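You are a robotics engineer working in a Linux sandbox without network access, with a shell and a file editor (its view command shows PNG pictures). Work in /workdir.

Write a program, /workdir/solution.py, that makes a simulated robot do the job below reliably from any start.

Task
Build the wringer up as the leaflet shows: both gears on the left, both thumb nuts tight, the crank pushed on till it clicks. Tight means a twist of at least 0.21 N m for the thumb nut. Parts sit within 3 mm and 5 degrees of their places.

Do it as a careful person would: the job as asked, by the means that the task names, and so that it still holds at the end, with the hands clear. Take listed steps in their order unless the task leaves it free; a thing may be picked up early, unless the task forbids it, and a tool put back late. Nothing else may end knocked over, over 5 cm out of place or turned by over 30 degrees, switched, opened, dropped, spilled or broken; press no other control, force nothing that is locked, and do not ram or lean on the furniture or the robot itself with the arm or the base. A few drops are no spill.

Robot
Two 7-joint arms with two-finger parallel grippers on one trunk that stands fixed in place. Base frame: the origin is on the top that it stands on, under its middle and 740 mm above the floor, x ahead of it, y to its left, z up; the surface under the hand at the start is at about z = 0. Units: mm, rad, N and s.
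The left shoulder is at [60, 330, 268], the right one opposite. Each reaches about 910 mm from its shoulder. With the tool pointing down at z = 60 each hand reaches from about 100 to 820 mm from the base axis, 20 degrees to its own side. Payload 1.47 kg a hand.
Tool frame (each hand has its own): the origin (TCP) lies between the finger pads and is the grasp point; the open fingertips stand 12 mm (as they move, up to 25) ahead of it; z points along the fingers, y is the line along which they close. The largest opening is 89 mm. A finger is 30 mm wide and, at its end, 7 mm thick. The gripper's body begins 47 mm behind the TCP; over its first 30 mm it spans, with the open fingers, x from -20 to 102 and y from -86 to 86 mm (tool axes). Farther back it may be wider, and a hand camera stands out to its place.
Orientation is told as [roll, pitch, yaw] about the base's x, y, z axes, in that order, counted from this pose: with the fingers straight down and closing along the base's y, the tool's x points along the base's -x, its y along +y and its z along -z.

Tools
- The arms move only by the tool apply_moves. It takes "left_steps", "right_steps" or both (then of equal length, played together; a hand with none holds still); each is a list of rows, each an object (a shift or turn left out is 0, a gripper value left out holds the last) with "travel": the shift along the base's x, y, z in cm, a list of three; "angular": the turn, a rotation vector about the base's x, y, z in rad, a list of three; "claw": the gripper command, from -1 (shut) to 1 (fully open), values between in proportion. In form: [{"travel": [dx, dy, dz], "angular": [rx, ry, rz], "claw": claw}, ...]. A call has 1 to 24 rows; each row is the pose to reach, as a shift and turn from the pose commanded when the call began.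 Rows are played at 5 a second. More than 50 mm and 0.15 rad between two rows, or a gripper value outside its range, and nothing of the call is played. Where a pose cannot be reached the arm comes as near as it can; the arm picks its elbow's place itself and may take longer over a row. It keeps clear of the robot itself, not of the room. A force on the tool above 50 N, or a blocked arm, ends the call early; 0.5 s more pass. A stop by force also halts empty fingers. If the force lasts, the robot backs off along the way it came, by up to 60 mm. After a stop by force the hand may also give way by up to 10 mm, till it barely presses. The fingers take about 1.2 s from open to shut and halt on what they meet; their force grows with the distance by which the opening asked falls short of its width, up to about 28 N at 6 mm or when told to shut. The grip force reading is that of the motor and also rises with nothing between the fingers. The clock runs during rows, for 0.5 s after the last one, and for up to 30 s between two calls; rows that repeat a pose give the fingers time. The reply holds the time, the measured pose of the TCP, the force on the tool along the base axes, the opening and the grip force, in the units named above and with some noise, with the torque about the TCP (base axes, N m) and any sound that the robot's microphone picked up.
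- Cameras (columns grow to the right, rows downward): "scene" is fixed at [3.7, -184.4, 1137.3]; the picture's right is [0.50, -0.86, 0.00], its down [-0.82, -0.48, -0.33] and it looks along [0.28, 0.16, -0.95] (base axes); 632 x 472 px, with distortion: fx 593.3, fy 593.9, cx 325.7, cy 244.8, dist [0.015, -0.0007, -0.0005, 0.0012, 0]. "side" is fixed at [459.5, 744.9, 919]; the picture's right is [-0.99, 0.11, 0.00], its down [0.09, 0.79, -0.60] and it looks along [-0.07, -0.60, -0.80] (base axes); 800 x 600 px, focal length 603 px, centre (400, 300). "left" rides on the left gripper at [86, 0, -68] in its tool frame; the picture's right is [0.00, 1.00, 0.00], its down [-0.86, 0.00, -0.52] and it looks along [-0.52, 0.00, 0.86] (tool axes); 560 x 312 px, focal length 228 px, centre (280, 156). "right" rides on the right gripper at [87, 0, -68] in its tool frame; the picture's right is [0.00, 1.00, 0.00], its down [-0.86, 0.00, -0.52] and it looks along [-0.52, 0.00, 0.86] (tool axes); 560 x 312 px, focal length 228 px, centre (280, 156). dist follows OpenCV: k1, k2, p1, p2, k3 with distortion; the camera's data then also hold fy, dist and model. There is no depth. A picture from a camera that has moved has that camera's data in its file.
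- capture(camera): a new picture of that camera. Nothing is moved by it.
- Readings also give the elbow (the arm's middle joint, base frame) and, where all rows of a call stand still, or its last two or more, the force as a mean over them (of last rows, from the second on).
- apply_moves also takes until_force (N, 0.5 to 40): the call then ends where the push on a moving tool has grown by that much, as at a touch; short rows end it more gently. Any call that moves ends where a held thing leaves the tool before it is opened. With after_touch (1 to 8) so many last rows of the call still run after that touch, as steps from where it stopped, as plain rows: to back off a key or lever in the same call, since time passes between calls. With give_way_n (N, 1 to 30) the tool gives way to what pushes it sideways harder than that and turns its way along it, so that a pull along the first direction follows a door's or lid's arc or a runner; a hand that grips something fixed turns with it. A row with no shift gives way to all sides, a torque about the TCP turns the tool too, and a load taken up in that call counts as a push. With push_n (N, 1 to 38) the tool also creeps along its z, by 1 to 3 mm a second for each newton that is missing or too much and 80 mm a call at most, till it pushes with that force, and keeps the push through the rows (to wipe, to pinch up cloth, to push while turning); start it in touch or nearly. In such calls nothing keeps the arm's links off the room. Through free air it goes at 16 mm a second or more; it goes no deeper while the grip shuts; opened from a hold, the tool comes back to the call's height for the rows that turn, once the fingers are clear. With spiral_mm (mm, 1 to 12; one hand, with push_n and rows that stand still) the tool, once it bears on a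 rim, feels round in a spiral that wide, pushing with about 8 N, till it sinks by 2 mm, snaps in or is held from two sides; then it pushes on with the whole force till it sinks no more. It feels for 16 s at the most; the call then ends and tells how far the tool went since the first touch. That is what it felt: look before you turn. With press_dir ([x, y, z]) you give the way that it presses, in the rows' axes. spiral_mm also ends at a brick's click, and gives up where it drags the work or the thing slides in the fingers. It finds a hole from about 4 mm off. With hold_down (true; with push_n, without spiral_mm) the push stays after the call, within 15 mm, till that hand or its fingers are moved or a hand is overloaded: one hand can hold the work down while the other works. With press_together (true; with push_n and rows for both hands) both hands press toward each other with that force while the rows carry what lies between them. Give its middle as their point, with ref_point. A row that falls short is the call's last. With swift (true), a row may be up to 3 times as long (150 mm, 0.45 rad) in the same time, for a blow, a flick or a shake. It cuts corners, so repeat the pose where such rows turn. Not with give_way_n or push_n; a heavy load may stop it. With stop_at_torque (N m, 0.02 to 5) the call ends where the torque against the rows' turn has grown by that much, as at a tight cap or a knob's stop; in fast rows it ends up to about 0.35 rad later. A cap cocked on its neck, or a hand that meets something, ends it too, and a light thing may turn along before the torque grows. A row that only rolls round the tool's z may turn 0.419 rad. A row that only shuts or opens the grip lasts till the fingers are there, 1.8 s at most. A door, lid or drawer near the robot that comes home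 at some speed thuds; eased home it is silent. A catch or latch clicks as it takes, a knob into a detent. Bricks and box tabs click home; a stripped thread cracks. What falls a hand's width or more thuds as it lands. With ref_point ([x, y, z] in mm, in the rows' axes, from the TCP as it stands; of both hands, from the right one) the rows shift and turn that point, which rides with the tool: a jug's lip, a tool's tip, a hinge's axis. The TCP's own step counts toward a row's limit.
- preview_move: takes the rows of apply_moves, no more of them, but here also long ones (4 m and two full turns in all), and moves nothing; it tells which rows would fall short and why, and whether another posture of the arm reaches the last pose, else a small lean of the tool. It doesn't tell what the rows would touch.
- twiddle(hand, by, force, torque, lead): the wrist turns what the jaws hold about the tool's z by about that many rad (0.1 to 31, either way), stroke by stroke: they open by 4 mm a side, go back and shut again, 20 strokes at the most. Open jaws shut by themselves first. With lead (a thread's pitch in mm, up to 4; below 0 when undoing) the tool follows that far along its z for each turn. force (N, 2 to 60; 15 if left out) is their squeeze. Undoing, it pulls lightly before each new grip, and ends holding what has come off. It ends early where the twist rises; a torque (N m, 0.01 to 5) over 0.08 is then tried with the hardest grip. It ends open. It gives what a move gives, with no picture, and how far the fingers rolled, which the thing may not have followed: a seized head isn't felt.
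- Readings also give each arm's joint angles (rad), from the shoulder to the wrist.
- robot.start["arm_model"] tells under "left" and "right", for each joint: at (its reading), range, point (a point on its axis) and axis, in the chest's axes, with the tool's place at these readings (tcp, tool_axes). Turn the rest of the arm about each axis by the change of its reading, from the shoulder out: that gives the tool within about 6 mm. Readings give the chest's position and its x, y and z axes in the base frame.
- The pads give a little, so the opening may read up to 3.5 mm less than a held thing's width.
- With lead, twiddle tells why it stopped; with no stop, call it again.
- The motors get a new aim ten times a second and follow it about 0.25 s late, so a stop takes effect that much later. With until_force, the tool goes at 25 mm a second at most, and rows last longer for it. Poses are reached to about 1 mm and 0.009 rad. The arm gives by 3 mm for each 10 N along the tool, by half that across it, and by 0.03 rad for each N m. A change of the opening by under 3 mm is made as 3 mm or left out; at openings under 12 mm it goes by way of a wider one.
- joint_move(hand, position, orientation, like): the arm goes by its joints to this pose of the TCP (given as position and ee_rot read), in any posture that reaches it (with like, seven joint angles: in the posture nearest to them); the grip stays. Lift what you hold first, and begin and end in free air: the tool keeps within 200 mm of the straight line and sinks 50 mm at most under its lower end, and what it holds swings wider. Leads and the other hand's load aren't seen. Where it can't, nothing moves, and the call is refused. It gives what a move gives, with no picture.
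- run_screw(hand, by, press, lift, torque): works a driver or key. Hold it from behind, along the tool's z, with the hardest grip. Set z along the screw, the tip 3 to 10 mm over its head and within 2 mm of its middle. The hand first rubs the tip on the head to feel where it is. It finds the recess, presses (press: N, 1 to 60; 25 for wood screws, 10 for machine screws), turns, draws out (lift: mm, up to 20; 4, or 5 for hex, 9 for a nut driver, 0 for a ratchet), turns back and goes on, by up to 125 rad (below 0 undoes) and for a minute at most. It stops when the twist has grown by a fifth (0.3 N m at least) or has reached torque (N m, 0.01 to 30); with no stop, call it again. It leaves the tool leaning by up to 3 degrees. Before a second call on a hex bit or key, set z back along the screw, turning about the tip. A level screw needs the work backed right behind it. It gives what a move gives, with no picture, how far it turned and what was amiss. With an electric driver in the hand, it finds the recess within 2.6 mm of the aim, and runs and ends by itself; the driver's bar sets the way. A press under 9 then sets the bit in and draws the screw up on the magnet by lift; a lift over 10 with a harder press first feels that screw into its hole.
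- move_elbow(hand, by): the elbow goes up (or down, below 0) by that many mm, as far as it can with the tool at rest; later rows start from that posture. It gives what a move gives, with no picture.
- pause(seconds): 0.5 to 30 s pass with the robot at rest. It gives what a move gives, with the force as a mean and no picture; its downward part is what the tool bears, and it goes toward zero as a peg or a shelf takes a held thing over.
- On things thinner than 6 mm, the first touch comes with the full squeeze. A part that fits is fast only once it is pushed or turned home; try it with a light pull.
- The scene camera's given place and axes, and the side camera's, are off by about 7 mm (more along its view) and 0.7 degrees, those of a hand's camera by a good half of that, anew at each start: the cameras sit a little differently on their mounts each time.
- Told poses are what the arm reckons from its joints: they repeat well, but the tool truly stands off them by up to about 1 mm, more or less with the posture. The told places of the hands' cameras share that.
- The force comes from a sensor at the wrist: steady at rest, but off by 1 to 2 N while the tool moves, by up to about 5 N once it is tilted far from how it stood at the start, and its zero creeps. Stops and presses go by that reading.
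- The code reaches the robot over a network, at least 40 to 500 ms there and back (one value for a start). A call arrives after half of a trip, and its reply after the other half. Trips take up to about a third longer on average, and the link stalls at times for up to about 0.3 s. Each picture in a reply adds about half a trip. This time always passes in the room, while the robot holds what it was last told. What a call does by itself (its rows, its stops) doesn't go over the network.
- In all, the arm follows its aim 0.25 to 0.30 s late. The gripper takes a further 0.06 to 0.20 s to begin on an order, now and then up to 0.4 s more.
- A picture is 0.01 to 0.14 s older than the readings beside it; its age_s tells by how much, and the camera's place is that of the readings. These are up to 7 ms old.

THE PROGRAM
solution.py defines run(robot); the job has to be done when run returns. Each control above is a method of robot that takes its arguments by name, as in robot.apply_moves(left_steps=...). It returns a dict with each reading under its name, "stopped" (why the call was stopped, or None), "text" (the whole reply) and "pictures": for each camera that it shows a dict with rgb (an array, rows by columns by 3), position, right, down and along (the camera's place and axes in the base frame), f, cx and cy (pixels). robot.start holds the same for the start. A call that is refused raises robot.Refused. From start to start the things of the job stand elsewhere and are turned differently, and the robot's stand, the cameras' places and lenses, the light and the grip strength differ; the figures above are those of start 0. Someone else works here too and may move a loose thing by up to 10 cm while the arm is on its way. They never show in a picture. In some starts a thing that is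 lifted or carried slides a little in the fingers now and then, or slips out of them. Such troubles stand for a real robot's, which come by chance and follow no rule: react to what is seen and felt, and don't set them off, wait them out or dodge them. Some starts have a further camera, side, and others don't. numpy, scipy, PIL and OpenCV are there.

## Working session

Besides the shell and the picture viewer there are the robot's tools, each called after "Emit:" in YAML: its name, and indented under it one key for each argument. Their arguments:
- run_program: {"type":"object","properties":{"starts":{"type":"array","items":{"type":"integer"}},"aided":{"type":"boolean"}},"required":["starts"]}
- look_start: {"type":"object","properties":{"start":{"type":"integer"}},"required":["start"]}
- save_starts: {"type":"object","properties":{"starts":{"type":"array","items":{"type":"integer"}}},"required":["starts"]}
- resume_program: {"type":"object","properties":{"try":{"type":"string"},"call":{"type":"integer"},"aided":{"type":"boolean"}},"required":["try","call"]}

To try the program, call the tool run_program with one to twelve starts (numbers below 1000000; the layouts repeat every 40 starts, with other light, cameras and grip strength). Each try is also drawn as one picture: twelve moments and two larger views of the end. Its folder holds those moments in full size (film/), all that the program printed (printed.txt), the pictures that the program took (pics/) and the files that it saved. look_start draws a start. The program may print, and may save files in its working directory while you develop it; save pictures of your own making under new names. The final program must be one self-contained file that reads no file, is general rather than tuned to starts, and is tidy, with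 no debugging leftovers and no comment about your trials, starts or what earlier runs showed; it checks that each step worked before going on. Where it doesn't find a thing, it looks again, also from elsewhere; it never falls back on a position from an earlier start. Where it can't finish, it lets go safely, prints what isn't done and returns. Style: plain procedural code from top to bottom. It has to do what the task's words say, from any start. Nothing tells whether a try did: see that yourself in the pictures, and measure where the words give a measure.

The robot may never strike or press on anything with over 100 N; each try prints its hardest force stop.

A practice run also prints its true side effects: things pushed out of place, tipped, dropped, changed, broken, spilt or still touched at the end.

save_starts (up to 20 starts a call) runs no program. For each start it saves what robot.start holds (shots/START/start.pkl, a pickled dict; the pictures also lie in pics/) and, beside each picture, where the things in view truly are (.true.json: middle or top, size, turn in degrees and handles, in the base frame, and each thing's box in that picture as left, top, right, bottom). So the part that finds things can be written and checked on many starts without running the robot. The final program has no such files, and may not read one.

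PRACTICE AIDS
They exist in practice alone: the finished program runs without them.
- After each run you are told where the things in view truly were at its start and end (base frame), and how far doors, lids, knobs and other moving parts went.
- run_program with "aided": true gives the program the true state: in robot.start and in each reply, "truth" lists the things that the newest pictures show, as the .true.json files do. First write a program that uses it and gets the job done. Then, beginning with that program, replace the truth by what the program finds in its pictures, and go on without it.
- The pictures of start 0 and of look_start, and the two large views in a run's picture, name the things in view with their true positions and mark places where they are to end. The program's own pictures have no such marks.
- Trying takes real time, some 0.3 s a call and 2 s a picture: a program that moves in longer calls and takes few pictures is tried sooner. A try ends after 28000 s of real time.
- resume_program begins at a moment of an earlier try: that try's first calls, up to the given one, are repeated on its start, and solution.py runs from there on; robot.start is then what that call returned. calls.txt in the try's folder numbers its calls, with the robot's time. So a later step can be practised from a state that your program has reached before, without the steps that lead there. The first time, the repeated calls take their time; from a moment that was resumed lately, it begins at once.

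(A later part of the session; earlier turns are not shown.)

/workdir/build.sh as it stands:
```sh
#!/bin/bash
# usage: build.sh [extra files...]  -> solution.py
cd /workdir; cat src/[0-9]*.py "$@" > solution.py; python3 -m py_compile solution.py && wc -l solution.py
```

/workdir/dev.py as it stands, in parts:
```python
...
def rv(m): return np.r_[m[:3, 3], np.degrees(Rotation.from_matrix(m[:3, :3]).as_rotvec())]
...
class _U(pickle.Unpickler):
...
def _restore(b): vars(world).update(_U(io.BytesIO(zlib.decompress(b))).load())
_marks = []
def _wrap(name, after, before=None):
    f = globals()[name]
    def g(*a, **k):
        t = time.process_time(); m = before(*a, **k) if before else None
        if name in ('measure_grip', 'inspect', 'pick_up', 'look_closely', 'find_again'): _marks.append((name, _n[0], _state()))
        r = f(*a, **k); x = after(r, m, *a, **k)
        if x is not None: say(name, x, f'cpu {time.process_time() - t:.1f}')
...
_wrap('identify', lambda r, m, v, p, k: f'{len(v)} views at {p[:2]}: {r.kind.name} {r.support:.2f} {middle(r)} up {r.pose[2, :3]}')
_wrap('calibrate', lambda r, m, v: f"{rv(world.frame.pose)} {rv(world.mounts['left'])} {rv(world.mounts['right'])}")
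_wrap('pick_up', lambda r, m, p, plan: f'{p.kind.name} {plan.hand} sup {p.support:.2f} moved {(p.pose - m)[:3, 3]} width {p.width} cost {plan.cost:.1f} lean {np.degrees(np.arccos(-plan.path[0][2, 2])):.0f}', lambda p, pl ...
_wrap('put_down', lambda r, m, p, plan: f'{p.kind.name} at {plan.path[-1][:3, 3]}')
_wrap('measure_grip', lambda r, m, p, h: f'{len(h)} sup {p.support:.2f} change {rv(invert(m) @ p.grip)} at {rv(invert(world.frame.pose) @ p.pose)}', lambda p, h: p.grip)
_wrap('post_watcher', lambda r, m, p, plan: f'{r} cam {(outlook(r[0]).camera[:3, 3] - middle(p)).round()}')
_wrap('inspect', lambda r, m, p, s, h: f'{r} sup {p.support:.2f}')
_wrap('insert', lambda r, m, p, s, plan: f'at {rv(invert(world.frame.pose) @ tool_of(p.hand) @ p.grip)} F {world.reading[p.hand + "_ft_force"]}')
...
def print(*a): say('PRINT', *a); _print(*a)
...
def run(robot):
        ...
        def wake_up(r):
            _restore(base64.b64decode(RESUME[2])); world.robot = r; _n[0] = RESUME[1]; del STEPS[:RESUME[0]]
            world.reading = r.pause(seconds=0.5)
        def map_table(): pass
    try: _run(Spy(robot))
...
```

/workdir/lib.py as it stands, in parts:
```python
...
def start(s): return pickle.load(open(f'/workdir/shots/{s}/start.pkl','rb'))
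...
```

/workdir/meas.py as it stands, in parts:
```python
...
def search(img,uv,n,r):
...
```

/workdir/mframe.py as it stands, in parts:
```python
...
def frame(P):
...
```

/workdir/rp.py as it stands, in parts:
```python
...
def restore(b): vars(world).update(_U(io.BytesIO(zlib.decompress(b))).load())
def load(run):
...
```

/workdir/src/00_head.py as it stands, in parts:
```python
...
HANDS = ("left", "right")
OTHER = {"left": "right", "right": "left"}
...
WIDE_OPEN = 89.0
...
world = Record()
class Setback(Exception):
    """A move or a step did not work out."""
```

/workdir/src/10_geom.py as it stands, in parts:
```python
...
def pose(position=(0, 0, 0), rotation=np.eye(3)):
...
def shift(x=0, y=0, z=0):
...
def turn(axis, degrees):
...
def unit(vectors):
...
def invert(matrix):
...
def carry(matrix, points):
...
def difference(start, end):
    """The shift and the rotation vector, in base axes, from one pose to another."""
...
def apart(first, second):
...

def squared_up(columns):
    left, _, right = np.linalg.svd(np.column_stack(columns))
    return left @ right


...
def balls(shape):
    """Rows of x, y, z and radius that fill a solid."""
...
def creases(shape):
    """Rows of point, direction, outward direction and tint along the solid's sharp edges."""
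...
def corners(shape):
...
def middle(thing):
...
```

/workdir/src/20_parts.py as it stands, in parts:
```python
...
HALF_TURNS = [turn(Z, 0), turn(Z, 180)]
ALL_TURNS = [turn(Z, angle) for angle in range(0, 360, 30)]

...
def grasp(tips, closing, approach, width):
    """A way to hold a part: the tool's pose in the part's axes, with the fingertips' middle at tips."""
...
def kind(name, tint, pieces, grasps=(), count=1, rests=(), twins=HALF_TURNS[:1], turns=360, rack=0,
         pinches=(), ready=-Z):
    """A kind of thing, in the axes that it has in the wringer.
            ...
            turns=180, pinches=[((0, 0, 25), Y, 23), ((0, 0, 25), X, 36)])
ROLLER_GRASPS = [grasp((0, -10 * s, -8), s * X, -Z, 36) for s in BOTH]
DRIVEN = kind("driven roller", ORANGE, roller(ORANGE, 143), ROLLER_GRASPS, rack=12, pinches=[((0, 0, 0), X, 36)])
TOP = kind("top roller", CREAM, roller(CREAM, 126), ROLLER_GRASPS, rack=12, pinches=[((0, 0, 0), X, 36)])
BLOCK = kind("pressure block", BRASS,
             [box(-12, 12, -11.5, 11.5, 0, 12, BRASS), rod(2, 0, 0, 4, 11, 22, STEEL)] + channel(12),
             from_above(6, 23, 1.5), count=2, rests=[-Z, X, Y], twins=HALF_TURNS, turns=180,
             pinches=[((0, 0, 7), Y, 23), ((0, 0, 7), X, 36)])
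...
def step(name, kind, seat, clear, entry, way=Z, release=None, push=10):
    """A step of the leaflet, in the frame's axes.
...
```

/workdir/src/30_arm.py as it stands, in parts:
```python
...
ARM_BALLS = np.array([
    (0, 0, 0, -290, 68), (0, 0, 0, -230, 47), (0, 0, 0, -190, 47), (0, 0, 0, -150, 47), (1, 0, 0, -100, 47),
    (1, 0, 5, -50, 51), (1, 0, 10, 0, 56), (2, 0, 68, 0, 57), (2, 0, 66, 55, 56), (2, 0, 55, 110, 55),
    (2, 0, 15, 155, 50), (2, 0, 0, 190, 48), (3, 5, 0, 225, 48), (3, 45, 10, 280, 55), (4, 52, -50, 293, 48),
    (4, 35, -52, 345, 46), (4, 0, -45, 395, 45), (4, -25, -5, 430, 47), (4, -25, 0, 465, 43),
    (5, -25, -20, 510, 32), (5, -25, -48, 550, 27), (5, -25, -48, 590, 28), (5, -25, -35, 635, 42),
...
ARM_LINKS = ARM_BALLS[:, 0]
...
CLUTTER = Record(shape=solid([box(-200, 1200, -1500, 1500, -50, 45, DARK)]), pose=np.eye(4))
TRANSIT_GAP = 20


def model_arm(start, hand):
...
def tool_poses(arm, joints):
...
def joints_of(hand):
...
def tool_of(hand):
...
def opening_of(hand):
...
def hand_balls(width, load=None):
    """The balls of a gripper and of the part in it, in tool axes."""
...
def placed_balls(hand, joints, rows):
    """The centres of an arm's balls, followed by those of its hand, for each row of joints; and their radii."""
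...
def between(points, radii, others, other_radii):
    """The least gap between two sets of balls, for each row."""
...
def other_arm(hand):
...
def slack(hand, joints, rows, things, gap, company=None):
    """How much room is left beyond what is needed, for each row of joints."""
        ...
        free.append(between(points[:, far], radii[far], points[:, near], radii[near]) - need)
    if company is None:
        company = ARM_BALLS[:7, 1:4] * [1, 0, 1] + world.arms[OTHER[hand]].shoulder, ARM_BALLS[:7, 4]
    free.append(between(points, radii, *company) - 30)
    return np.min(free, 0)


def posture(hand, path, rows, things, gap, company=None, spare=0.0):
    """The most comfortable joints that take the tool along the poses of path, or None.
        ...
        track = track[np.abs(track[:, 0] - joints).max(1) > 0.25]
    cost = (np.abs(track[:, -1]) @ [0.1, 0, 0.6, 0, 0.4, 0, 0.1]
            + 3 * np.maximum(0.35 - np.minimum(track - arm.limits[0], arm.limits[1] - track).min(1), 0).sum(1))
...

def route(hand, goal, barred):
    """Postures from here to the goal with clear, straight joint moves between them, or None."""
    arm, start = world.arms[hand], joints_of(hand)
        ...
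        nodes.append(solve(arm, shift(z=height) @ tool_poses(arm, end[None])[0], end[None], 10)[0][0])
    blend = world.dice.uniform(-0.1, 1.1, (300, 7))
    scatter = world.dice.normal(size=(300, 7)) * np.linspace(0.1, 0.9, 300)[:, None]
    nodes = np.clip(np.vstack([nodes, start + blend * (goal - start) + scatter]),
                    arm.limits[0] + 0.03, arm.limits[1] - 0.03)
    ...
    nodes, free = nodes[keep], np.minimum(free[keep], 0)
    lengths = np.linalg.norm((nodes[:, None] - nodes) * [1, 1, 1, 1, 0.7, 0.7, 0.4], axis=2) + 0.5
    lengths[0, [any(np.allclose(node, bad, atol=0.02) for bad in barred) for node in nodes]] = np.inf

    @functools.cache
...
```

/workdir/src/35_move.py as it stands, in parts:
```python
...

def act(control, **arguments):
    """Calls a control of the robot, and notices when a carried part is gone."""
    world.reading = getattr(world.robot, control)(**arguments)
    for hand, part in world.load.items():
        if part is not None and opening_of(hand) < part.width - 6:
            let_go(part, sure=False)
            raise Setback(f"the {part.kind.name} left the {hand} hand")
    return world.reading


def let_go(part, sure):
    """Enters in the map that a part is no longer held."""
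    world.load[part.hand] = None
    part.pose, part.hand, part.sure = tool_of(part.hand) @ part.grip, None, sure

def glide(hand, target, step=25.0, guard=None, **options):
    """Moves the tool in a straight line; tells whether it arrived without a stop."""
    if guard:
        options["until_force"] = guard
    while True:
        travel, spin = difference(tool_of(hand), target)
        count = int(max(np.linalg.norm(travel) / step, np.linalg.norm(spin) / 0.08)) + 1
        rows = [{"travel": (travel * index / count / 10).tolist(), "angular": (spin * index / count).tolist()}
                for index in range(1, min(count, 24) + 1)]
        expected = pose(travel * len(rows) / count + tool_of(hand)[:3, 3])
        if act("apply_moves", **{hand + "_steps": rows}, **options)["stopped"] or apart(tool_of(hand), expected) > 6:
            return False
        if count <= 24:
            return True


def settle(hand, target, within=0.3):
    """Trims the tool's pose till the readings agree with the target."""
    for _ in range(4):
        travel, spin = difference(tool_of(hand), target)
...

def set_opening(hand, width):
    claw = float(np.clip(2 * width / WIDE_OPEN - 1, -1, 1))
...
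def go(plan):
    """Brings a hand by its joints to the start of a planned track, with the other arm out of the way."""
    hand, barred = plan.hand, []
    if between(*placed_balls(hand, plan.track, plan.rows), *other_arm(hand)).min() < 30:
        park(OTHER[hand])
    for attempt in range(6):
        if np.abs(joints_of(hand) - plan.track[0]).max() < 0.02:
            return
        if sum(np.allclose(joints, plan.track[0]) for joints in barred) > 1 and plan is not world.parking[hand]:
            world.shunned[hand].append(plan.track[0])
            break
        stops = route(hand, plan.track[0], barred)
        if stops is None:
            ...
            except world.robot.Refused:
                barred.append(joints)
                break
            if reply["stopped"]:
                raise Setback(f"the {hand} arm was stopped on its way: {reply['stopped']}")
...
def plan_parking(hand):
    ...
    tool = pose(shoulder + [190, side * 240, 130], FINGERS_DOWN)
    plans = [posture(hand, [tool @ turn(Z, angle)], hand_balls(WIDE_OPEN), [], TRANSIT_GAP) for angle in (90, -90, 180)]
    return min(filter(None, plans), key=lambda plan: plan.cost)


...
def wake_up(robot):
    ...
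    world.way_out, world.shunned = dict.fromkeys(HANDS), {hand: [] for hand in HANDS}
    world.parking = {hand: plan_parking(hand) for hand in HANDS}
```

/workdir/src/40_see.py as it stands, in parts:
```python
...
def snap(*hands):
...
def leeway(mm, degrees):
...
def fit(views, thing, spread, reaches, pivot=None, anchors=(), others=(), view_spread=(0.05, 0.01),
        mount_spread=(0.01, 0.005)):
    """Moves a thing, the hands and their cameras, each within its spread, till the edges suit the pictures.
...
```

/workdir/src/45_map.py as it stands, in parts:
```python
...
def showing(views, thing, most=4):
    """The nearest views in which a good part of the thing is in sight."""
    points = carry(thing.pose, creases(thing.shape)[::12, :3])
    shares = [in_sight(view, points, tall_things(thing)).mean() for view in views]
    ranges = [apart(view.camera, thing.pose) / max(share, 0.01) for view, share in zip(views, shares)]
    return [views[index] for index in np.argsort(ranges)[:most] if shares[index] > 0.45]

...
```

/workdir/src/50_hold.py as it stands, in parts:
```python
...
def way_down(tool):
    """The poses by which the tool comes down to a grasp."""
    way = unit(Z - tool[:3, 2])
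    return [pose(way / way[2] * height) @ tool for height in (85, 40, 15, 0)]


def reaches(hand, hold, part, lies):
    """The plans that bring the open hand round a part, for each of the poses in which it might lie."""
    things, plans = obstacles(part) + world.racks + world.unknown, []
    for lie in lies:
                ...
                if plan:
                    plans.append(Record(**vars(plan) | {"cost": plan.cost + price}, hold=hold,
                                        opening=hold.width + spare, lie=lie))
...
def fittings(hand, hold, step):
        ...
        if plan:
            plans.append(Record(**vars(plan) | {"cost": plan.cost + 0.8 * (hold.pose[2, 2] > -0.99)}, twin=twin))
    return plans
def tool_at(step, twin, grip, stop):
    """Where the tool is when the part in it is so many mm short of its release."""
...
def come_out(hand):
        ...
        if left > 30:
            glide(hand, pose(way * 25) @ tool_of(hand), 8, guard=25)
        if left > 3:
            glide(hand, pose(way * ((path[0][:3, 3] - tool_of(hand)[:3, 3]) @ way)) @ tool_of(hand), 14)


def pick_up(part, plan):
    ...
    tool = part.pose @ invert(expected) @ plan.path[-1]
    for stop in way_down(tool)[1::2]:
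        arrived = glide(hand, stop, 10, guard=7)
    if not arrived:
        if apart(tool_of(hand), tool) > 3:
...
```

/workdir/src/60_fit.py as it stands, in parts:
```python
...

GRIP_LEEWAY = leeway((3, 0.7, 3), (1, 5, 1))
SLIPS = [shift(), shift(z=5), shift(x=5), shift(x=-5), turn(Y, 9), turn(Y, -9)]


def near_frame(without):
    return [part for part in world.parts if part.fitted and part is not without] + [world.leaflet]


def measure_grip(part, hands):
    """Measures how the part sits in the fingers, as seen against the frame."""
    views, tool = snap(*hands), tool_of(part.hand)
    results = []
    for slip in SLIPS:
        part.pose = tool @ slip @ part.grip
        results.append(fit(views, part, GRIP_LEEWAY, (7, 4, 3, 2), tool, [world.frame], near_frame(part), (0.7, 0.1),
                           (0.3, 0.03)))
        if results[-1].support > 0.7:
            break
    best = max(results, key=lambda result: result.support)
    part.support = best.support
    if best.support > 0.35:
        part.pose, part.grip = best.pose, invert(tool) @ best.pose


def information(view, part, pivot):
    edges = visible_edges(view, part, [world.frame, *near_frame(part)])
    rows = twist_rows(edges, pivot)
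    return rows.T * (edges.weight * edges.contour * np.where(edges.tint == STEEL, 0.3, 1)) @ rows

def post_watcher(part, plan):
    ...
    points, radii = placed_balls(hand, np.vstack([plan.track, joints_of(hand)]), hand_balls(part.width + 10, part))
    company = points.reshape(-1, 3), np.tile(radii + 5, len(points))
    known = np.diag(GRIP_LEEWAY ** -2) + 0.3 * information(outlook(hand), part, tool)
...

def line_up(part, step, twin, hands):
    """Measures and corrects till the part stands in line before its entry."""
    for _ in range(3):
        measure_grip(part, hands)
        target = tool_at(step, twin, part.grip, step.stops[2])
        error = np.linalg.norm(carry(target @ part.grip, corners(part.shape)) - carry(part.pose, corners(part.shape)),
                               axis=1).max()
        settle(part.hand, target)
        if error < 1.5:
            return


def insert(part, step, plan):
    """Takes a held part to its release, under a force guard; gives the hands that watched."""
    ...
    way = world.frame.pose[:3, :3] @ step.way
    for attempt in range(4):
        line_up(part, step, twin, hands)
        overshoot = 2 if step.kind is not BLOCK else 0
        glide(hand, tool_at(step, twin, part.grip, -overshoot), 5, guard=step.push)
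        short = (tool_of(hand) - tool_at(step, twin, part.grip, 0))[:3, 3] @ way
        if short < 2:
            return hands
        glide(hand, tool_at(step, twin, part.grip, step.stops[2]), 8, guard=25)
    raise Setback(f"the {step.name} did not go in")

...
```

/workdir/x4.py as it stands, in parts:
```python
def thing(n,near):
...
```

View /workdir/v/a.png

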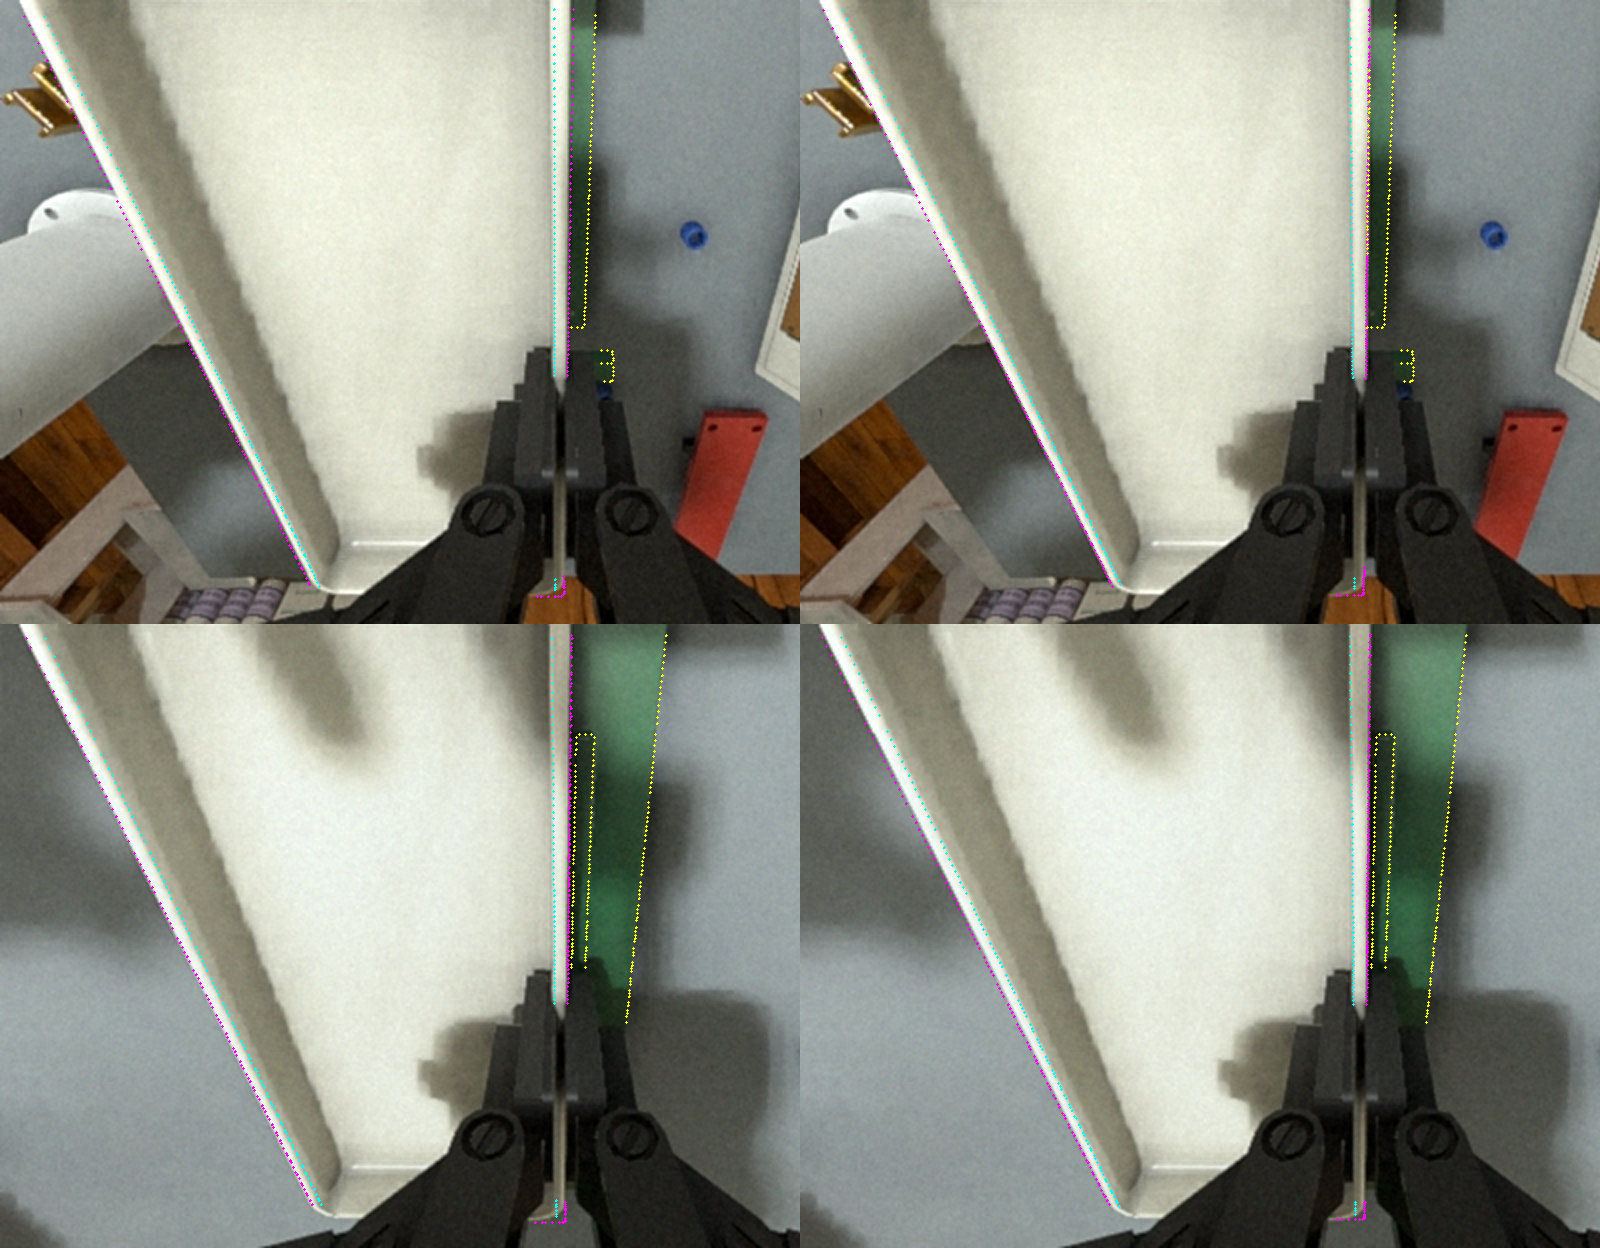

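```bash
cd /workdir && cat > x1.py <<'E'
from rp import *
import re
for run in ('010_start0','010_start8'):
    sh,mk=load(run); restore(mk[-1][2]); print(world.arms['left'].limits, world.arms['left'].shoulder, world.arms['right'].shoulder)
    seen=set()
    for l in open(f'runs/{run}/log.txt'):
        m=re.search(r'from (\[.*?\]) to (\[.*?\]) other (\[.*?\])',l)
        if m and m[2] not in seen:
            seen.add(m[2]); a,b,o=(np.array(eval(x)) for x in m.groups())
            load_=None
            if a[4]<-2:
                load_=Record(shape=DRIVEN.shape,grip=invert(DRIVEN.grasps[1].pose))
            rows=hand_balls(89 if load_ is None else 36,load_)
            J=a+np.linspace(0,1,21)[:,None]*(b-a)
            P,r=placed_balls('left',J,rows); Q,q=placed_balls('right',o[None],hand_balls(89))
            D=np.linalg.norm(P[-1][:,None]-Q[0],axis=2)-r[:,None]-q; i,j=np.unravel_index(D.argmin(),D.shape)
            links=np.concatenate([ARM_LINKS,np.full(len(rows),7)])
            own=[between(P[:,f],r[f],P[:,n],r[n]).min() for f,n in ((links>=5,links<=2),(links==4,links<=1),(links==7,(links==3)|(links==4)))]
            T=tool_poses(world.arms['left'],J)[:,:3,3]
            print(l[:9],'other',D.min().round(),i,j,P[-1][i].round(),'own',np.round(own),'sink',(T[:,2].min()-min(T[0,2],T[-1,2])).round())
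    G=[]
    for s in sh:
        world.reading=s[3]; P,r=placed_balls('left',joints_of('left')[None],hand_balls(89)); Q,q=placed_balls('right',joints_of('right')[None],hand_balls(89))
        D=np.linalg.norm(P[-1][:,None]-Q[0],axis=2)-r[:,None]-q; i,j=np.unravel_index(D.argmin(),D.shape); G.append((int(D.min()),int(i),int(j)))
    print(sorted(set(G))[:14])
E
python3 x1.py
cat > exp.py <<'E'

def run(robot):
    wake_up(robot); np.set_printoptions(suppress=True, precision=2, linewidth=200)
    h='left'
    def mv(t, n=1, **k):
        act('apply_moves', **{h+'_steps': [{'travel': (np.array(t)*(i+1)/n/10).tolist()} for i in range(n)]}, **k); return tool_of(h)[:3,3]
    p0=mv([0,0,0]); print('start',p0, robot.start['left_position'])
    for name,seq in (('zero',[[0,0,0]]*4),('tiny',[[.1,0,0]]*6),('1mm',[[1,0,0],[-1,0,0]]*4),('z10',[[0,0,-10],[0,0,10]]*4),('y30',[[0,30,0],[0,-30,0]]*3)):
        c=None; out=[]
        for t in seq:
            p0=p0+t; out.append((mv(t)-p0).round(1).tolist())
        print(name,out)
    out=[]
    for t in [[0,0,-10],[0,0,10]]*3:
        p0=p0+t; out.append((mv(t,3,until_force=8)-p0).round(1).tolist()); act('pause',seconds=1); out.append((tool_of(h)[:3,3]-p0).round(1).tolist())
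    print('guard',out)
    r=act('twiddle',hand=h,by=1.5,lead=1.25,torque=0.3); print(r['text']); print(r.keys())
E
./build.sh exp.py
```

```text
[[-3.05 -2.02 -3.05 -0.05 -3.05 -1.66 -3.05]
 [ 3.05  2.06  3.05  3.16  3.05  3.11  3.05]] [ 60.  330.1 268. ] [  60.  -329.9  268. ]
[102 217] other -5.0 196 7 [ 160. -222.  226.] own [212. 200. 229.] sink 0.0
[106 222] other 9.0 203 7 [ 170. -252.  220.] own [169. 190. 204.] sink 0.0
[120 248] other -1.0 203 7 [ 133. -237.  220.] own [178. 191. 227.] sink 0.0
[305 587] other 291.0 203 85 [496. 130. 336.] own [ 29. 163. 150.] sink -0.0
[306 587] other 255.0 222 85 [556.   8. 389.] own [ 29. 163. 150.] sink 0.0
[307 587] other 335.0 222 85 [522. 157. 338.] own [ 29. 163. 150.] sink 0.0
[308 587] other 355.0 25 85 [397. 218. 419.] own [ 29. 163. 150.] sink -1.0
[309 587] other 408.0 8 33 [ 85. 263. 316.] own [ 29. 163. 150.] sink 0.0
[310 587] other 381.0 13 9 [ 17. 190. 511.] own [ 29. 163. 150.] sink -2.0
[311 587] other 379.0 13 9 [ 20. 188. 510.] own [ 29. 163. 150.] sink 0.0
[312 587] other 373.0 13 9 [-18. 186. 500.] own [ 29. 163. 150.] sink 0.0
[313 587] other 395.0 13 9 [ 11. 203. 517.] own [ 29. 163. 150.] sink -1.0
[(5, 199, 7), (7, 7, 131), (35, 79, 137), (35, 79, 138), (36, 79, 138), (37, 79, 200), (38, 79, 200), (41, 23, 8), (41, 204, 7), (46, 203, 7), (58, 26, 8), (59, 204, 7), (70, 7, 131), (74, 203, 7)]
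[[-3.05 -2.02 -3.05 -0.05 -3.05 -1.66 -3.05]
 [ 3.05  2.06  3.05  3.16  3.05  3.11  3.05]] [ 59.9 329.9 267.6] [  59.9 -330.1  267.6]
[108 225] other -28.0 23 7 [ 177. -274.  235.] own [255. 199. 220.] sink 0.0
[119 246] other 4.0 195 7 [ 179. -221.  234.] own [225. 199. 163.] sink 0.0
[(1, 203, 7), (39, 137, 131), (39, 138, 131), (43, 198, 131), (53, 131, 9), (53, 203, 23), (69, 79, 85), (75, 131, 7), (80, 131, 7), (83, 33, 131), (92, 79, 8), (102, 33, 130), (106, 8, 23), (108, 85, 211)]
1637 solution.py
```

Emit:
run_program:
  starts: [0]

```text
start 0: the program ran to its end; ended at 55 s after 46 calls; force stops 0; side effects: none; picture: runs/011_start0/film.png
truly, at the start (base frame, mm): drip pan middle [414.0, -258.0, 10.0], turned -69.0 degrees; bearing fork middle [448.0, -40.0, 25.0], turned 86.0 degrees; bearing fork middle [186.0, -142.0, 25.0], turned -163.0 degrees; driven roller middle [249.0, 361.0, 30.0], turned -180.0 degrees; top roller middle [323.0, 369.0, 30.0], turned -180.0 degrees; pressure block middle [132.0, -26.0, 11.0], turned -48.0 degrees; pressure block middle [412.0, -394.0, 11.0], turned 91.0 degrees; pressure spring middle [221.0, -44.0, 9.0], turned 98.0 degrees; pressure spring middle [269.0, -296.0, 9.0], turned 94.0 degrees; top bar middle [530.0, -285.0, 17.0], turned -90.0 degrees; feed board middle [416.0, 381.0, 16.0], turned -91.0 degrees; feed board middle [482.0, 375.0, 16.0], turned -90.0 degrees; thumb nut middle [130.0, -206.0, 7.0], turned -62.0 degrees; thumb nut middle [171.0, -294.0, 7.0], turned 136.0 degrees; crank handle middle [589.0, 391.0, 12.0], turned -10.0 degrees; leaflet middle [646.0, 88.0, 133.0], turned -90.0 degrees
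truly, at the end (base frame, mm): drip pan middle [414.0, -258.0, 10.0], turned -69.0 degrees; bearing fork middle [448.0, -40.0, 25.0], turned 86.0 degrees; bearing fork middle [186.0, -142.0, 25.0], turned -163.0 degrees; driven roller middle [249.0, 361.0, 30.0], turned -180.0 degrees; top roller middle [323.0, 369.0, 30.0], turned -180.0 degrees; pressure block middle [132.0, -26.0, 11.0], turned -48.0 degrees; pressure block middle [412.0, -394.0, 11.0], turned 91.0 degrees; pressure spring middle [221.0, -44.0, 9.0], turned 98.0 degrees; pressure spring middle [269.0, -296.0, 9.0], turned 94.0 degrees; top bar middle [530.0, -285.0, 17.0], turned -90.0 degrees; feed board middle [416.0, 381.0, 16.0], turned -91.0 degrees; feed board middle [482.0, 375.0, 16.0], turned -90.0 degrees; thumb nut middle [130.0, -206.0, 7.0], turned -62.0 degrees; thumb nut middle [171.0, -294.0, 7.0], turned 136.0 degrees; crank handle middle [589.0, 391.0, 12.0], turned -10.0 degrees; leaflet middle [646.0, 88.0, 133.0], turned -90.0 degrees
start [460.9  33.  395. ] [460.9, 33.1, 395.0]
zero [[0.0, 0.0, 0.0], [0.0, 0.0, 0.0], [0.0, 0.0, 0.0], [0.0, 0.0, 0.0]]
tiny [[-0.1, 0.0, 0.0], [-0.2, 0.0, 0.0], [-0.3, 0.0, 0.0], [-0.4, 0.0, 0.0], [-0.5, 0.0, 0.0], [-0.6, 0.0, 0.0]]
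1mm [[-0.2, -0.4, 0.1], [-0.3, 0.2, -0.1], [-0.0, -0.2, -0.1], [-0.2, 0.5, -0.2], [-0.0, -0.2, -0.1], [0.3, -0.7, -0.3], [-0.1, -0.1, -0.2], [0.3, -0.7, -0.3]]
z10 [[-0.1, -0.3, -0.1], [-0.3, 0.3, -0.1], [-0.4, 0.1, 0.2], [-0.8, 0.4, 0.0], [-0.3, 0.1, -0.3], [-0.1, -0.4, 0.0], [-0.2, -0.3, 0.0], [-0.5, -0.4, -0.1]]
y30 [[-0.5, -0.4, -0.1], [0.4, -0.2, 0.0], [-0.8, -0.2, 0.0], [0.2, -0.3, -0.1], [-0.2, 0.4, -0.5], [-0.3, 0.3, 0.9]]
guard [[-0.0, 0.2, 0.2], [-0.0, 0.1, 0.0], [-0.3, -0.1, 0.0], [-0.2, 0.2, -0.2], [-0.0, 0.1, -0.3], [-0.1, 0.1, -0.2], [-0.3, 0.2, 0.1], [-0.3, 0.3, 0.0], [-0.2, 0.3, 0.0], [-0.2, 0.2, 0.1], [-0.1, 0.2, -0.1], [-0.1, 0.4, -0.1]]
time: 54.4
left_position: [461.4, 33.4, 394.7]
left_ee_rot: [0.0, 0.0, 0.0]
left_ft_force: [-0.1, -0.1, 0.1]
left_mean force: [-0.03, -0.08, 0.04]
left_moment: [0.03, -0.02, 0.0]
left_gripper_width: 0.0
left_grasp_force: 18.1
left_joint angles: [0.408, 0.11, 0.251, 1.435, -0.028, 1.602, -2.485]
left_elbow: [130.9, 284.9, 553.9]
right_position: [330.0, -324.7, 352.5]
right_ee_rot: [0.0, 0.0, 0.0]
right_ft_force: [-0.1, 0.0, -0.2]
right_mean force: [-0.07, -0.06, -0.11]
right_moment: [0.0, -0.01, 0.0]
right_gripper_width: 88.8
right_grasp_force: 0.0
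right_joint angles: [1.108, -0.972, -0.592, 2.244, -0.489, 1.756, -2.492]
right_elbow: [-10.9, -538.1, 469.0]
chest position: [0.0, 0.1, 268.0]
chest axes: [[1.0, 0.0, 0.0], [0.0, 1.0, 0.0], [0.0, 0.0, 1.0]]
fingers rolled: 0.0
strokes: 0
stopped: the jaws are shut, and hold nothing
dict_keys(['stopped', 'text', 'time', 'left_position', 'left_ee_rot', 'left_ft_force', 'left_mean force', 'left_moment', 'left_gripper_width', 'left_grasp_force', 'left_joint angles', 'left_elbow', 'right_position', 'right_ee_rot', 'right_ft_force', 'right_mean force', 'right_moment', 'right_gripper_width', 'right_grasp_force', 'right_joint angles', 'right_elbow', 'chest position', 'chest axes', 'fingers rolled', 'strokes', 'pictures'])
```

```bash
cd /workdir && cat > ed.py <<'E'
def sub(p,*pairs):
    p=p if '.' in p else next(__import__('glob').iglob(f'/workdir/src/{p}*.py')); s=open(p).read()
    for a,b in zip(pairs[::2],pairs[1::2]):
        assert s.count(a)==1,(p,s.count(a),a[:70]); s=s.replace(a,b)
    open(p,'w').write(s)
def cut(p,start,end,new):
    "replace from the text start up to (not including) the text end"
    p=p if '.' in p else next(__import__('glob').iglob(f'/workdir/src/{p}*.py')); s=open(p).read()
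    assert s.count(start)==1,(p,s.count(start),start); i=s.index(start); j=len(s) if end is None else s.index(end,i+1)
    open(p,'w').write(s[:i]+new+s[j:])
E
python3 - <<'E'
from ed import *
cut('35','def act(','def let_go','''def act(control, **arguments):
    """Calls a control of the robot, and notices when a carried part is gone."""
    world.reading = getattr(world.robot, control)(**arguments)
    if control in ("joint_move", "twiddle") or world.reading["stopped"]:
        world.commanded = {hand: tool_of(hand) for hand in HANDS}
    for hand, part in world.load.items():
        if part is not None and opening_of(hand) < part.width - 6:
            let_go(part, sure=False)
            raise Setback(f"the {part.kind.name} left the {hand} hand")
    return world.reading


''')
cut('35','def glide(','def set_opening','''def glide(hand, target, step=25.0, guard=None, **options):
    """Moves the tool in a straight line; tells whether it arrived without a stop."""
    if guard:
        options["until_force"] = guard
    while True:
        start = world.commanded[hand]
        travel, spin = difference(start, target)
        count = int(max(np.linalg.norm(travel) / step, np.linalg.norm(spin) / 0.08)) + 1
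        shares = np.arange(1, min(count, 24) + 1) / count
        rows = [{"travel": (travel * share / 10).tolist(), "angular": (spin * share).tolist()} for share in shares]
        expected = blend(start, target, shares[-1])
        stopped = act("apply_moves", **{hand + "_steps": rows}, **options)["stopped"]
        arrived = not stopped and apart(tool_of(hand), expected) < 6
        world.commanded[hand] = blend(expected, tool_of(hand), 0.3 if arrived else 1)
        if not arrived or count <= 24:
            return arrived


''')
sub('35','''    hand, barred = plan.hand, []
''','''    hand, longest, refusals = plan.hand, np.inf, 0
''','''    for attempt in range(6):''','''    for attempt in range(9):''','''        if sum(np.allclose(joints, plan.track[0]) for joints in barred) > 1 and plan is not world.parking[hand]:
''','''        if refusals > 1 and plan is not world.parking[hand]:
''','route(hand, plan.track[0], barred)','route(hand, plan.track[0], longest)',
'''                barred.append(joints)
                break
''','''                longest = max(0.6 * stride(joints - joints_of(hand)), 0.45)
                refusals += np.allclose(joints, plan.track[0])
                break
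            longest = np.inf
''','''    world.parking = {hand: plan_parking(hand) for hand in HANDS}
''','''    world.commanded = {hand: tool_of(hand) for hand in HANDS}
    world.parking = {hand: plan_parking(hand) for hand in HANDS}
''','''    plans = [posture(hand, [tool @ turn(Z, angle)], hand_balls(WIDE_OPEN), [], TRANSIT_GAP) for angle in (90, -90, 180)]
    return min(filter(None, plans), key=lambda plan: plan.cost)
''','''    rows, company = hand_balls(WIDE_OPEN), (world.arms[OTHER[hand]].shoulder[None], np.zeros(1))
    plans = [posture(hand, [tool @ turn(Z, angle)], rows, [], TRANSIT_GAP, company) for angle in (90, -90, 180)]
    plan = min(filter(None, plans), key=lambda plan: plan.cost)
    points, radii = placed_balls(hand, plan.track, np.zeros((0, 4)))
    return Record(**vars(plan), balls=(points[0], radii))
''','''*other_arm(hand)).min() < 30:''','''*other_arm(hand)).min() < ARM_GAP:''')
sub('10','def squared_up','''def blend(start, end, share):
    travel, spin = difference(start, end)
    return pose(start[:3, 3] + share * travel, Rotation.from_rotvec(share * spin).as_matrix() @ start[:3, :3])


def squared_up''')
sub('30','''    if company is None:
        company = ARM_BALLS[:7, 1:4] * [1, 0, 1] + world.arms[OTHER[hand]].shoulder, ARM_BALLS[:7, 4]
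    free.append(between(points, radii, *company) - 30)
''','''    free.append(between(points, radii, *(company or world.parking[OTHER[hand]].balls)) - ARM_GAP)
''','TRANSIT_GAP = 20\n','TRANSIT_GAP = 20\nARM_GAP = 25\n',
'''def route(hand, goal, barred):
    """Postures from here to the goal with clear, straight joint moves between them, or None."""''','''def stride(changes):
    return np.linalg.norm(changes * [1, 1, 1, 1, 0.7, 0.7, 0.4], axis=-1)


def route(hand, goal, longest):
    """Postures from here to the goal with clear, straight joint moves between them, or None.

    longest limits the stride of the first move.
    """''','''    lengths = np.linalg.norm((nodes[:, None] - nodes) * [1, 1, 1, 1, 0.7, 0.7, 0.4], axis=2) + 0.5
    lengths[0, [any(np.allclose(node, bad, atol=0.02) for bad in barred) for node in nodes]] = np.inf
''','''    lengths = stride(nodes[:, None] - nodes) + 0.5
    lengths[0, stride(nodes - start) > longest] = np.inf
''','blend = world.dice','shares = world.dice','start + blend * (goal','start + shares * (goal',
'''[0.1, 0, 0.6, 0, 0.4, 0, 0.1]''','''[0.1, 0, 0.6, 0, 0.4, 0, 0.1] + 2 * (np.abs(track[:, -1, 4]) > 2)''')
sub('45','''    points = carry(thing.pose, creases(thing.shape)[::12, :3])
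''','''    points = carry(thing.pose, balls(thing.shape)[:, :3])
''','shares[index] > 0.45','shares[index] > 0.3')
sub('20','''rack=12, pinches=[((0, 0, 0), X, 36)])
TOP =''','''twins=ROLLS, rack=12,
              pinches=[((0, 0, 0), X, 36)])
TOP =''','''126), ROLLER_GRASPS, rack=12, pinches=[((0, 0, 0), X, 36)])''','''126), ROLLER_GRASPS, twins=ROLLS, rack=12,
           pinches=[((0, 0, 0), X, 36)])''','ALL_TURNS = [','ROLLS = [turn(Y, angle) for angle in (0, 12, -12, 22, -22)]\nALL_TURNS = [',
'grasp((0, -10 * s, -8), s * X','grasp((0, 5 + 12 * s, -8), s * X')
sub('50','''    way = unit(Z - tool[:3, 2])
    return [pose(way / way[2] * height) @ tool for height in (85, 40, 15, 0)]
''','''    way = unit(Z - tool[:3, 2])
    return [pose(way / way[2] * height + 15 * Z) @ tool for height in (70, 25, 0)] + [tool]


def leaning(plan):
    return 0.04 * np.degrees(np.arccos(min(-plan.path[-1][2, 2], 1)))
''','"cost": plan.cost + price}','"cost": plan.cost + price + leaning(plan) / 2}','plan.cost + 0.8 * (hold.pose[2, 2] > -0.99)','plan.cost + leaning(plan)',
'''            glide(hand, pose(way * 25) @ tool_of(hand), 8, guard=25)
''','''            glide(hand, pose(18 * unit(path[-2][:3, 3] - path[-1][:3, 3])) @ world.commanded[hand], 8, guard=25)
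''','''            glide(hand, pose(way * ((path[0][:3, 3] - tool_of(hand)[:3, 3]) @ way)) @ tool_of(hand), 14)
''','''            glide(hand, pose(way * ((path[0][:3, 3] - tool_of(hand)[:3, 3]) @ way)) @ world.commanded[hand], 14)
''','''    for stop in way_down(tool)[1::2]:
        arrived = glide(hand, stop, 10, guard=7)
''','''    arrived = all(glide(hand, stop, 10, guard=7) for stop in way_down(tool)[1:])
''')
cut('60','GRIP_LEEWAY =','def near_frame','''GRIP_LEEWAY = leeway((3, 0.7, 3), (1, 5, 1))
SLIPS = [shift(), shift(z=5), shift(x=5), shift(x=-5), turn(Y, 9), turn(Y, -9)]
SEARCH = [(0, 0), (0, 0), (2, 0), (-2, 0), (0, 1.3), (0, -1.3), (4, 0), (-4, 0)]


''')
cut('60','def measure_grip','def information','''def measure_grip(part, hands):
    """Measures how the part sits in the fingers, as seen against the frame."""
    views, tool = snap(*hands), tool_of(part.hand)

    def attempt(slip, spread, reaches):
        part.pose = tool @ slip @ part.grip
        return fit(views, part, spread, reaches, tool, [world.frame], near_frame(part), (0.7, 0.1), (0.3, 0.03))

    best = attempt(shift(), GRIP_LEEWAY * [0.3, 1, 0.3, 1, 0.3, 1], (3, 3, 2))
    for slip in SLIPS if best.support < 0.8 else SLIPS[:1]:
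        slipped = attempt(slip, GRIP_LEEWAY, (7, 4, 3, 2))
        if slipped.support > best.support + 0.05:
            best = slipped
    part.support = best.support
    if best.support > 0.35:
        part.grip = invert(tool) @ best.pose
    part.pose = tool @ part.grip


''')
cut('60','def line_up','def insert','''def line_up(part, step, twin, hands):
    """Measures and corrects till the part stands in line before its entry."""
    for _ in range(3):
        measure_grip(part, hands)
        target = tool_at(step, twin, part.grip, step.stops[2])
        error = np.linalg.norm(carry(target @ part.grip, corners(part.shape)) - carry(part.pose, corners(part.shape)),
                               axis=1).max()
        glide(part.hand, target, 4, guard=8)
        if error < 2.5:
            return


''')
sub('60','''    for attempt in range(4):
        line_up(part, step, twin, hands)
        overshoot = 2 if step.kind is not BLOCK else 0
        glide(hand, tool_at(step, twin, part.grip, -overshoot), 5, guard=step.push)
        short = (tool_of(hand) - tool_at(step, twin, part.grip, 0))[:3, 3] @ way
        if short < 2:
            return hands
        glide(hand, tool_at(step, twin, part.grip, step.stops[2]), 8, guard=25)
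''','''    for along, across in SEARCH:
        line_up(part, step, twin, hands)
        offset = tool_of(hand)[:3, :2] @ [along, across]
        offset = pose(offset - offset @ way * way)
        if along or across:
            glide(hand, offset @ tool_at(step, twin, part.grip, step.stops[2]), 4, guard=8)
        overshoot = 2 if step.kind is not BLOCK else 0
        glide(hand, offset @ tool_at(step, twin, part.grip, -overshoot), 5, guard=step.push)
        short = (tool_of(hand) - tool_at(step, twin, part.grip, 0))[:3, 3] @ way
        if short < 2.5:
            return hands
        glide(hand, pose(way * (step.stops[2] - short)) @ world.commanded[hand], 8, guard=25)
''','''    company = points.reshape(-1, 3), np.tile(radii + 5, len(points))''','''    company = points.reshape(-1, 3), np.tile(radii + 10, len(points))''')
sub('dev.py',"""at {rv(invert(world.frame.pose) @ p.pose)}', lambda p, h: p.grip)""","""at {rv(invert(world.frame.pose) @ p.pose)} {_err(p)}', lambda p, h: p.grip)""",
"""f'{r} sup {p.support:.2f}')""","""f'{r[0]} {r[1]} sup {p.support:.2f} {_err(p)}')""",
"_marks = []\n",'''_marks = []
def _err(p):
    c = [t for s in _shots[-2:] if s[0] >= _n[0] - 1 for t in s[4] or [] if t['name'].startswith(p.kind.name)]
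    if not c: return ''
    m = middle(p); t = min(c, key=lambda t: np.linalg.norm(t['centre'] - m))
    return f"ERR {m - t['centre']} yaw {t['yaw']} tilt {t.get('tilt')}"
''',"""{rv(world.mounts['right'])}")""","""{rv(world.mounts['right'])}")""",
"""            world.reading = r.pause(seconds=0.5)
""","""            world.reading = r.pause(seconds=0.5); world.commanded = {h: tool_of(h) for h in HANDS}
            for p in world.parts: p.shape = p.kind.shape
""")
E
./build.sh dev.py; python3 t_plan.py 0 8 3 10 27 12 16
```

```text
1732 solution.py
0 [340.  50.] l0.6 l0.4 r0.4 NOOFFER(driven roller) l0.8 r0.6 r0.5 l0.4 l0.5 r0.6 r5.4 r5.7 l1.9 l1.7 R20/20R35/55:3s 20
8 [ 340. -250.] r1.2 r0.9 r2.8 NOOFFER(driven roller) r0.6 r1.1 r1.4 r0.4 r0.2 r0.7 r0.5 r0.3 r5.3 r1.5 R20/70:1s 8
3 [ 290. -100.] r0.7 l2.1 r2.8 NOOFFER(driven roller) r0.6 r0.7 r2.8 l0.5 r4.1 r0.6 r2.5 r5.3 r2.4 r1.7 R20/20R20/70:2s 19
10 [340. -50.] r0.6 r0.7 r0.8 NOOFFER(driven roller) r0.6 r1.5 r2.1 r1.3 r6.5 r0.6 r0.5 l0.4 l1.9 l1.7 R0/0R20/70:2s 16
27 [290. 100.] l0.8 l0.9 l2.6 NOOFFER(driven roller) l1.1 r5.5 r6.9 l0.4 FAIL(right spring):37s r0.6 l0.5 l0.4 l2.5 R20/20:1s R20/20R20/70:2s 67
12 [340.  50.] r0.7 l0.4 r0.7 NOOFFER(driven roller) l0.8 l0.5 l2.2 r0.5 r0.4 r0.6 l0.6 R20/20:15s l1.9 l1.7 R0/0R20/70:1s 29
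16 [340.  50.] r0.5 l0.6 r3.1 NOOFFER(driven roller) l0.8 l0.8 R35/35:8s l0.5 l0.5 r0.6 l0.9 R20/20:7s l1.8 l2.7 R0/0R20/70:2s 29
```

```bash
cd /workdir && python3 - <<'E'
from ed import *
sub('20','grasp((0, 5 + 12 * s, -8), s * X','grasp((0, -10 * s, -8), s * X')
E
./build.sh dev.py; python3 t_plan.py 0 8
```

```text
1732 solution.py
0 [340.  50.] l0.6 l0.4 r0.4 l1.5 l0.8 r0.6 r0.5 l0.4 l0.5 r0.6 r5.4 r5.7 l1.9 l1.7 R20/20R35/55:3s 20
8 [ 340. -250.] r1.2 r0.9 r2.8 r0.7 r0.6 r1.1 r1.4 r0.4 r0.2 r0.7 r0.5 r0.3 r5.3 r1.5 R20/70:1s 7
```

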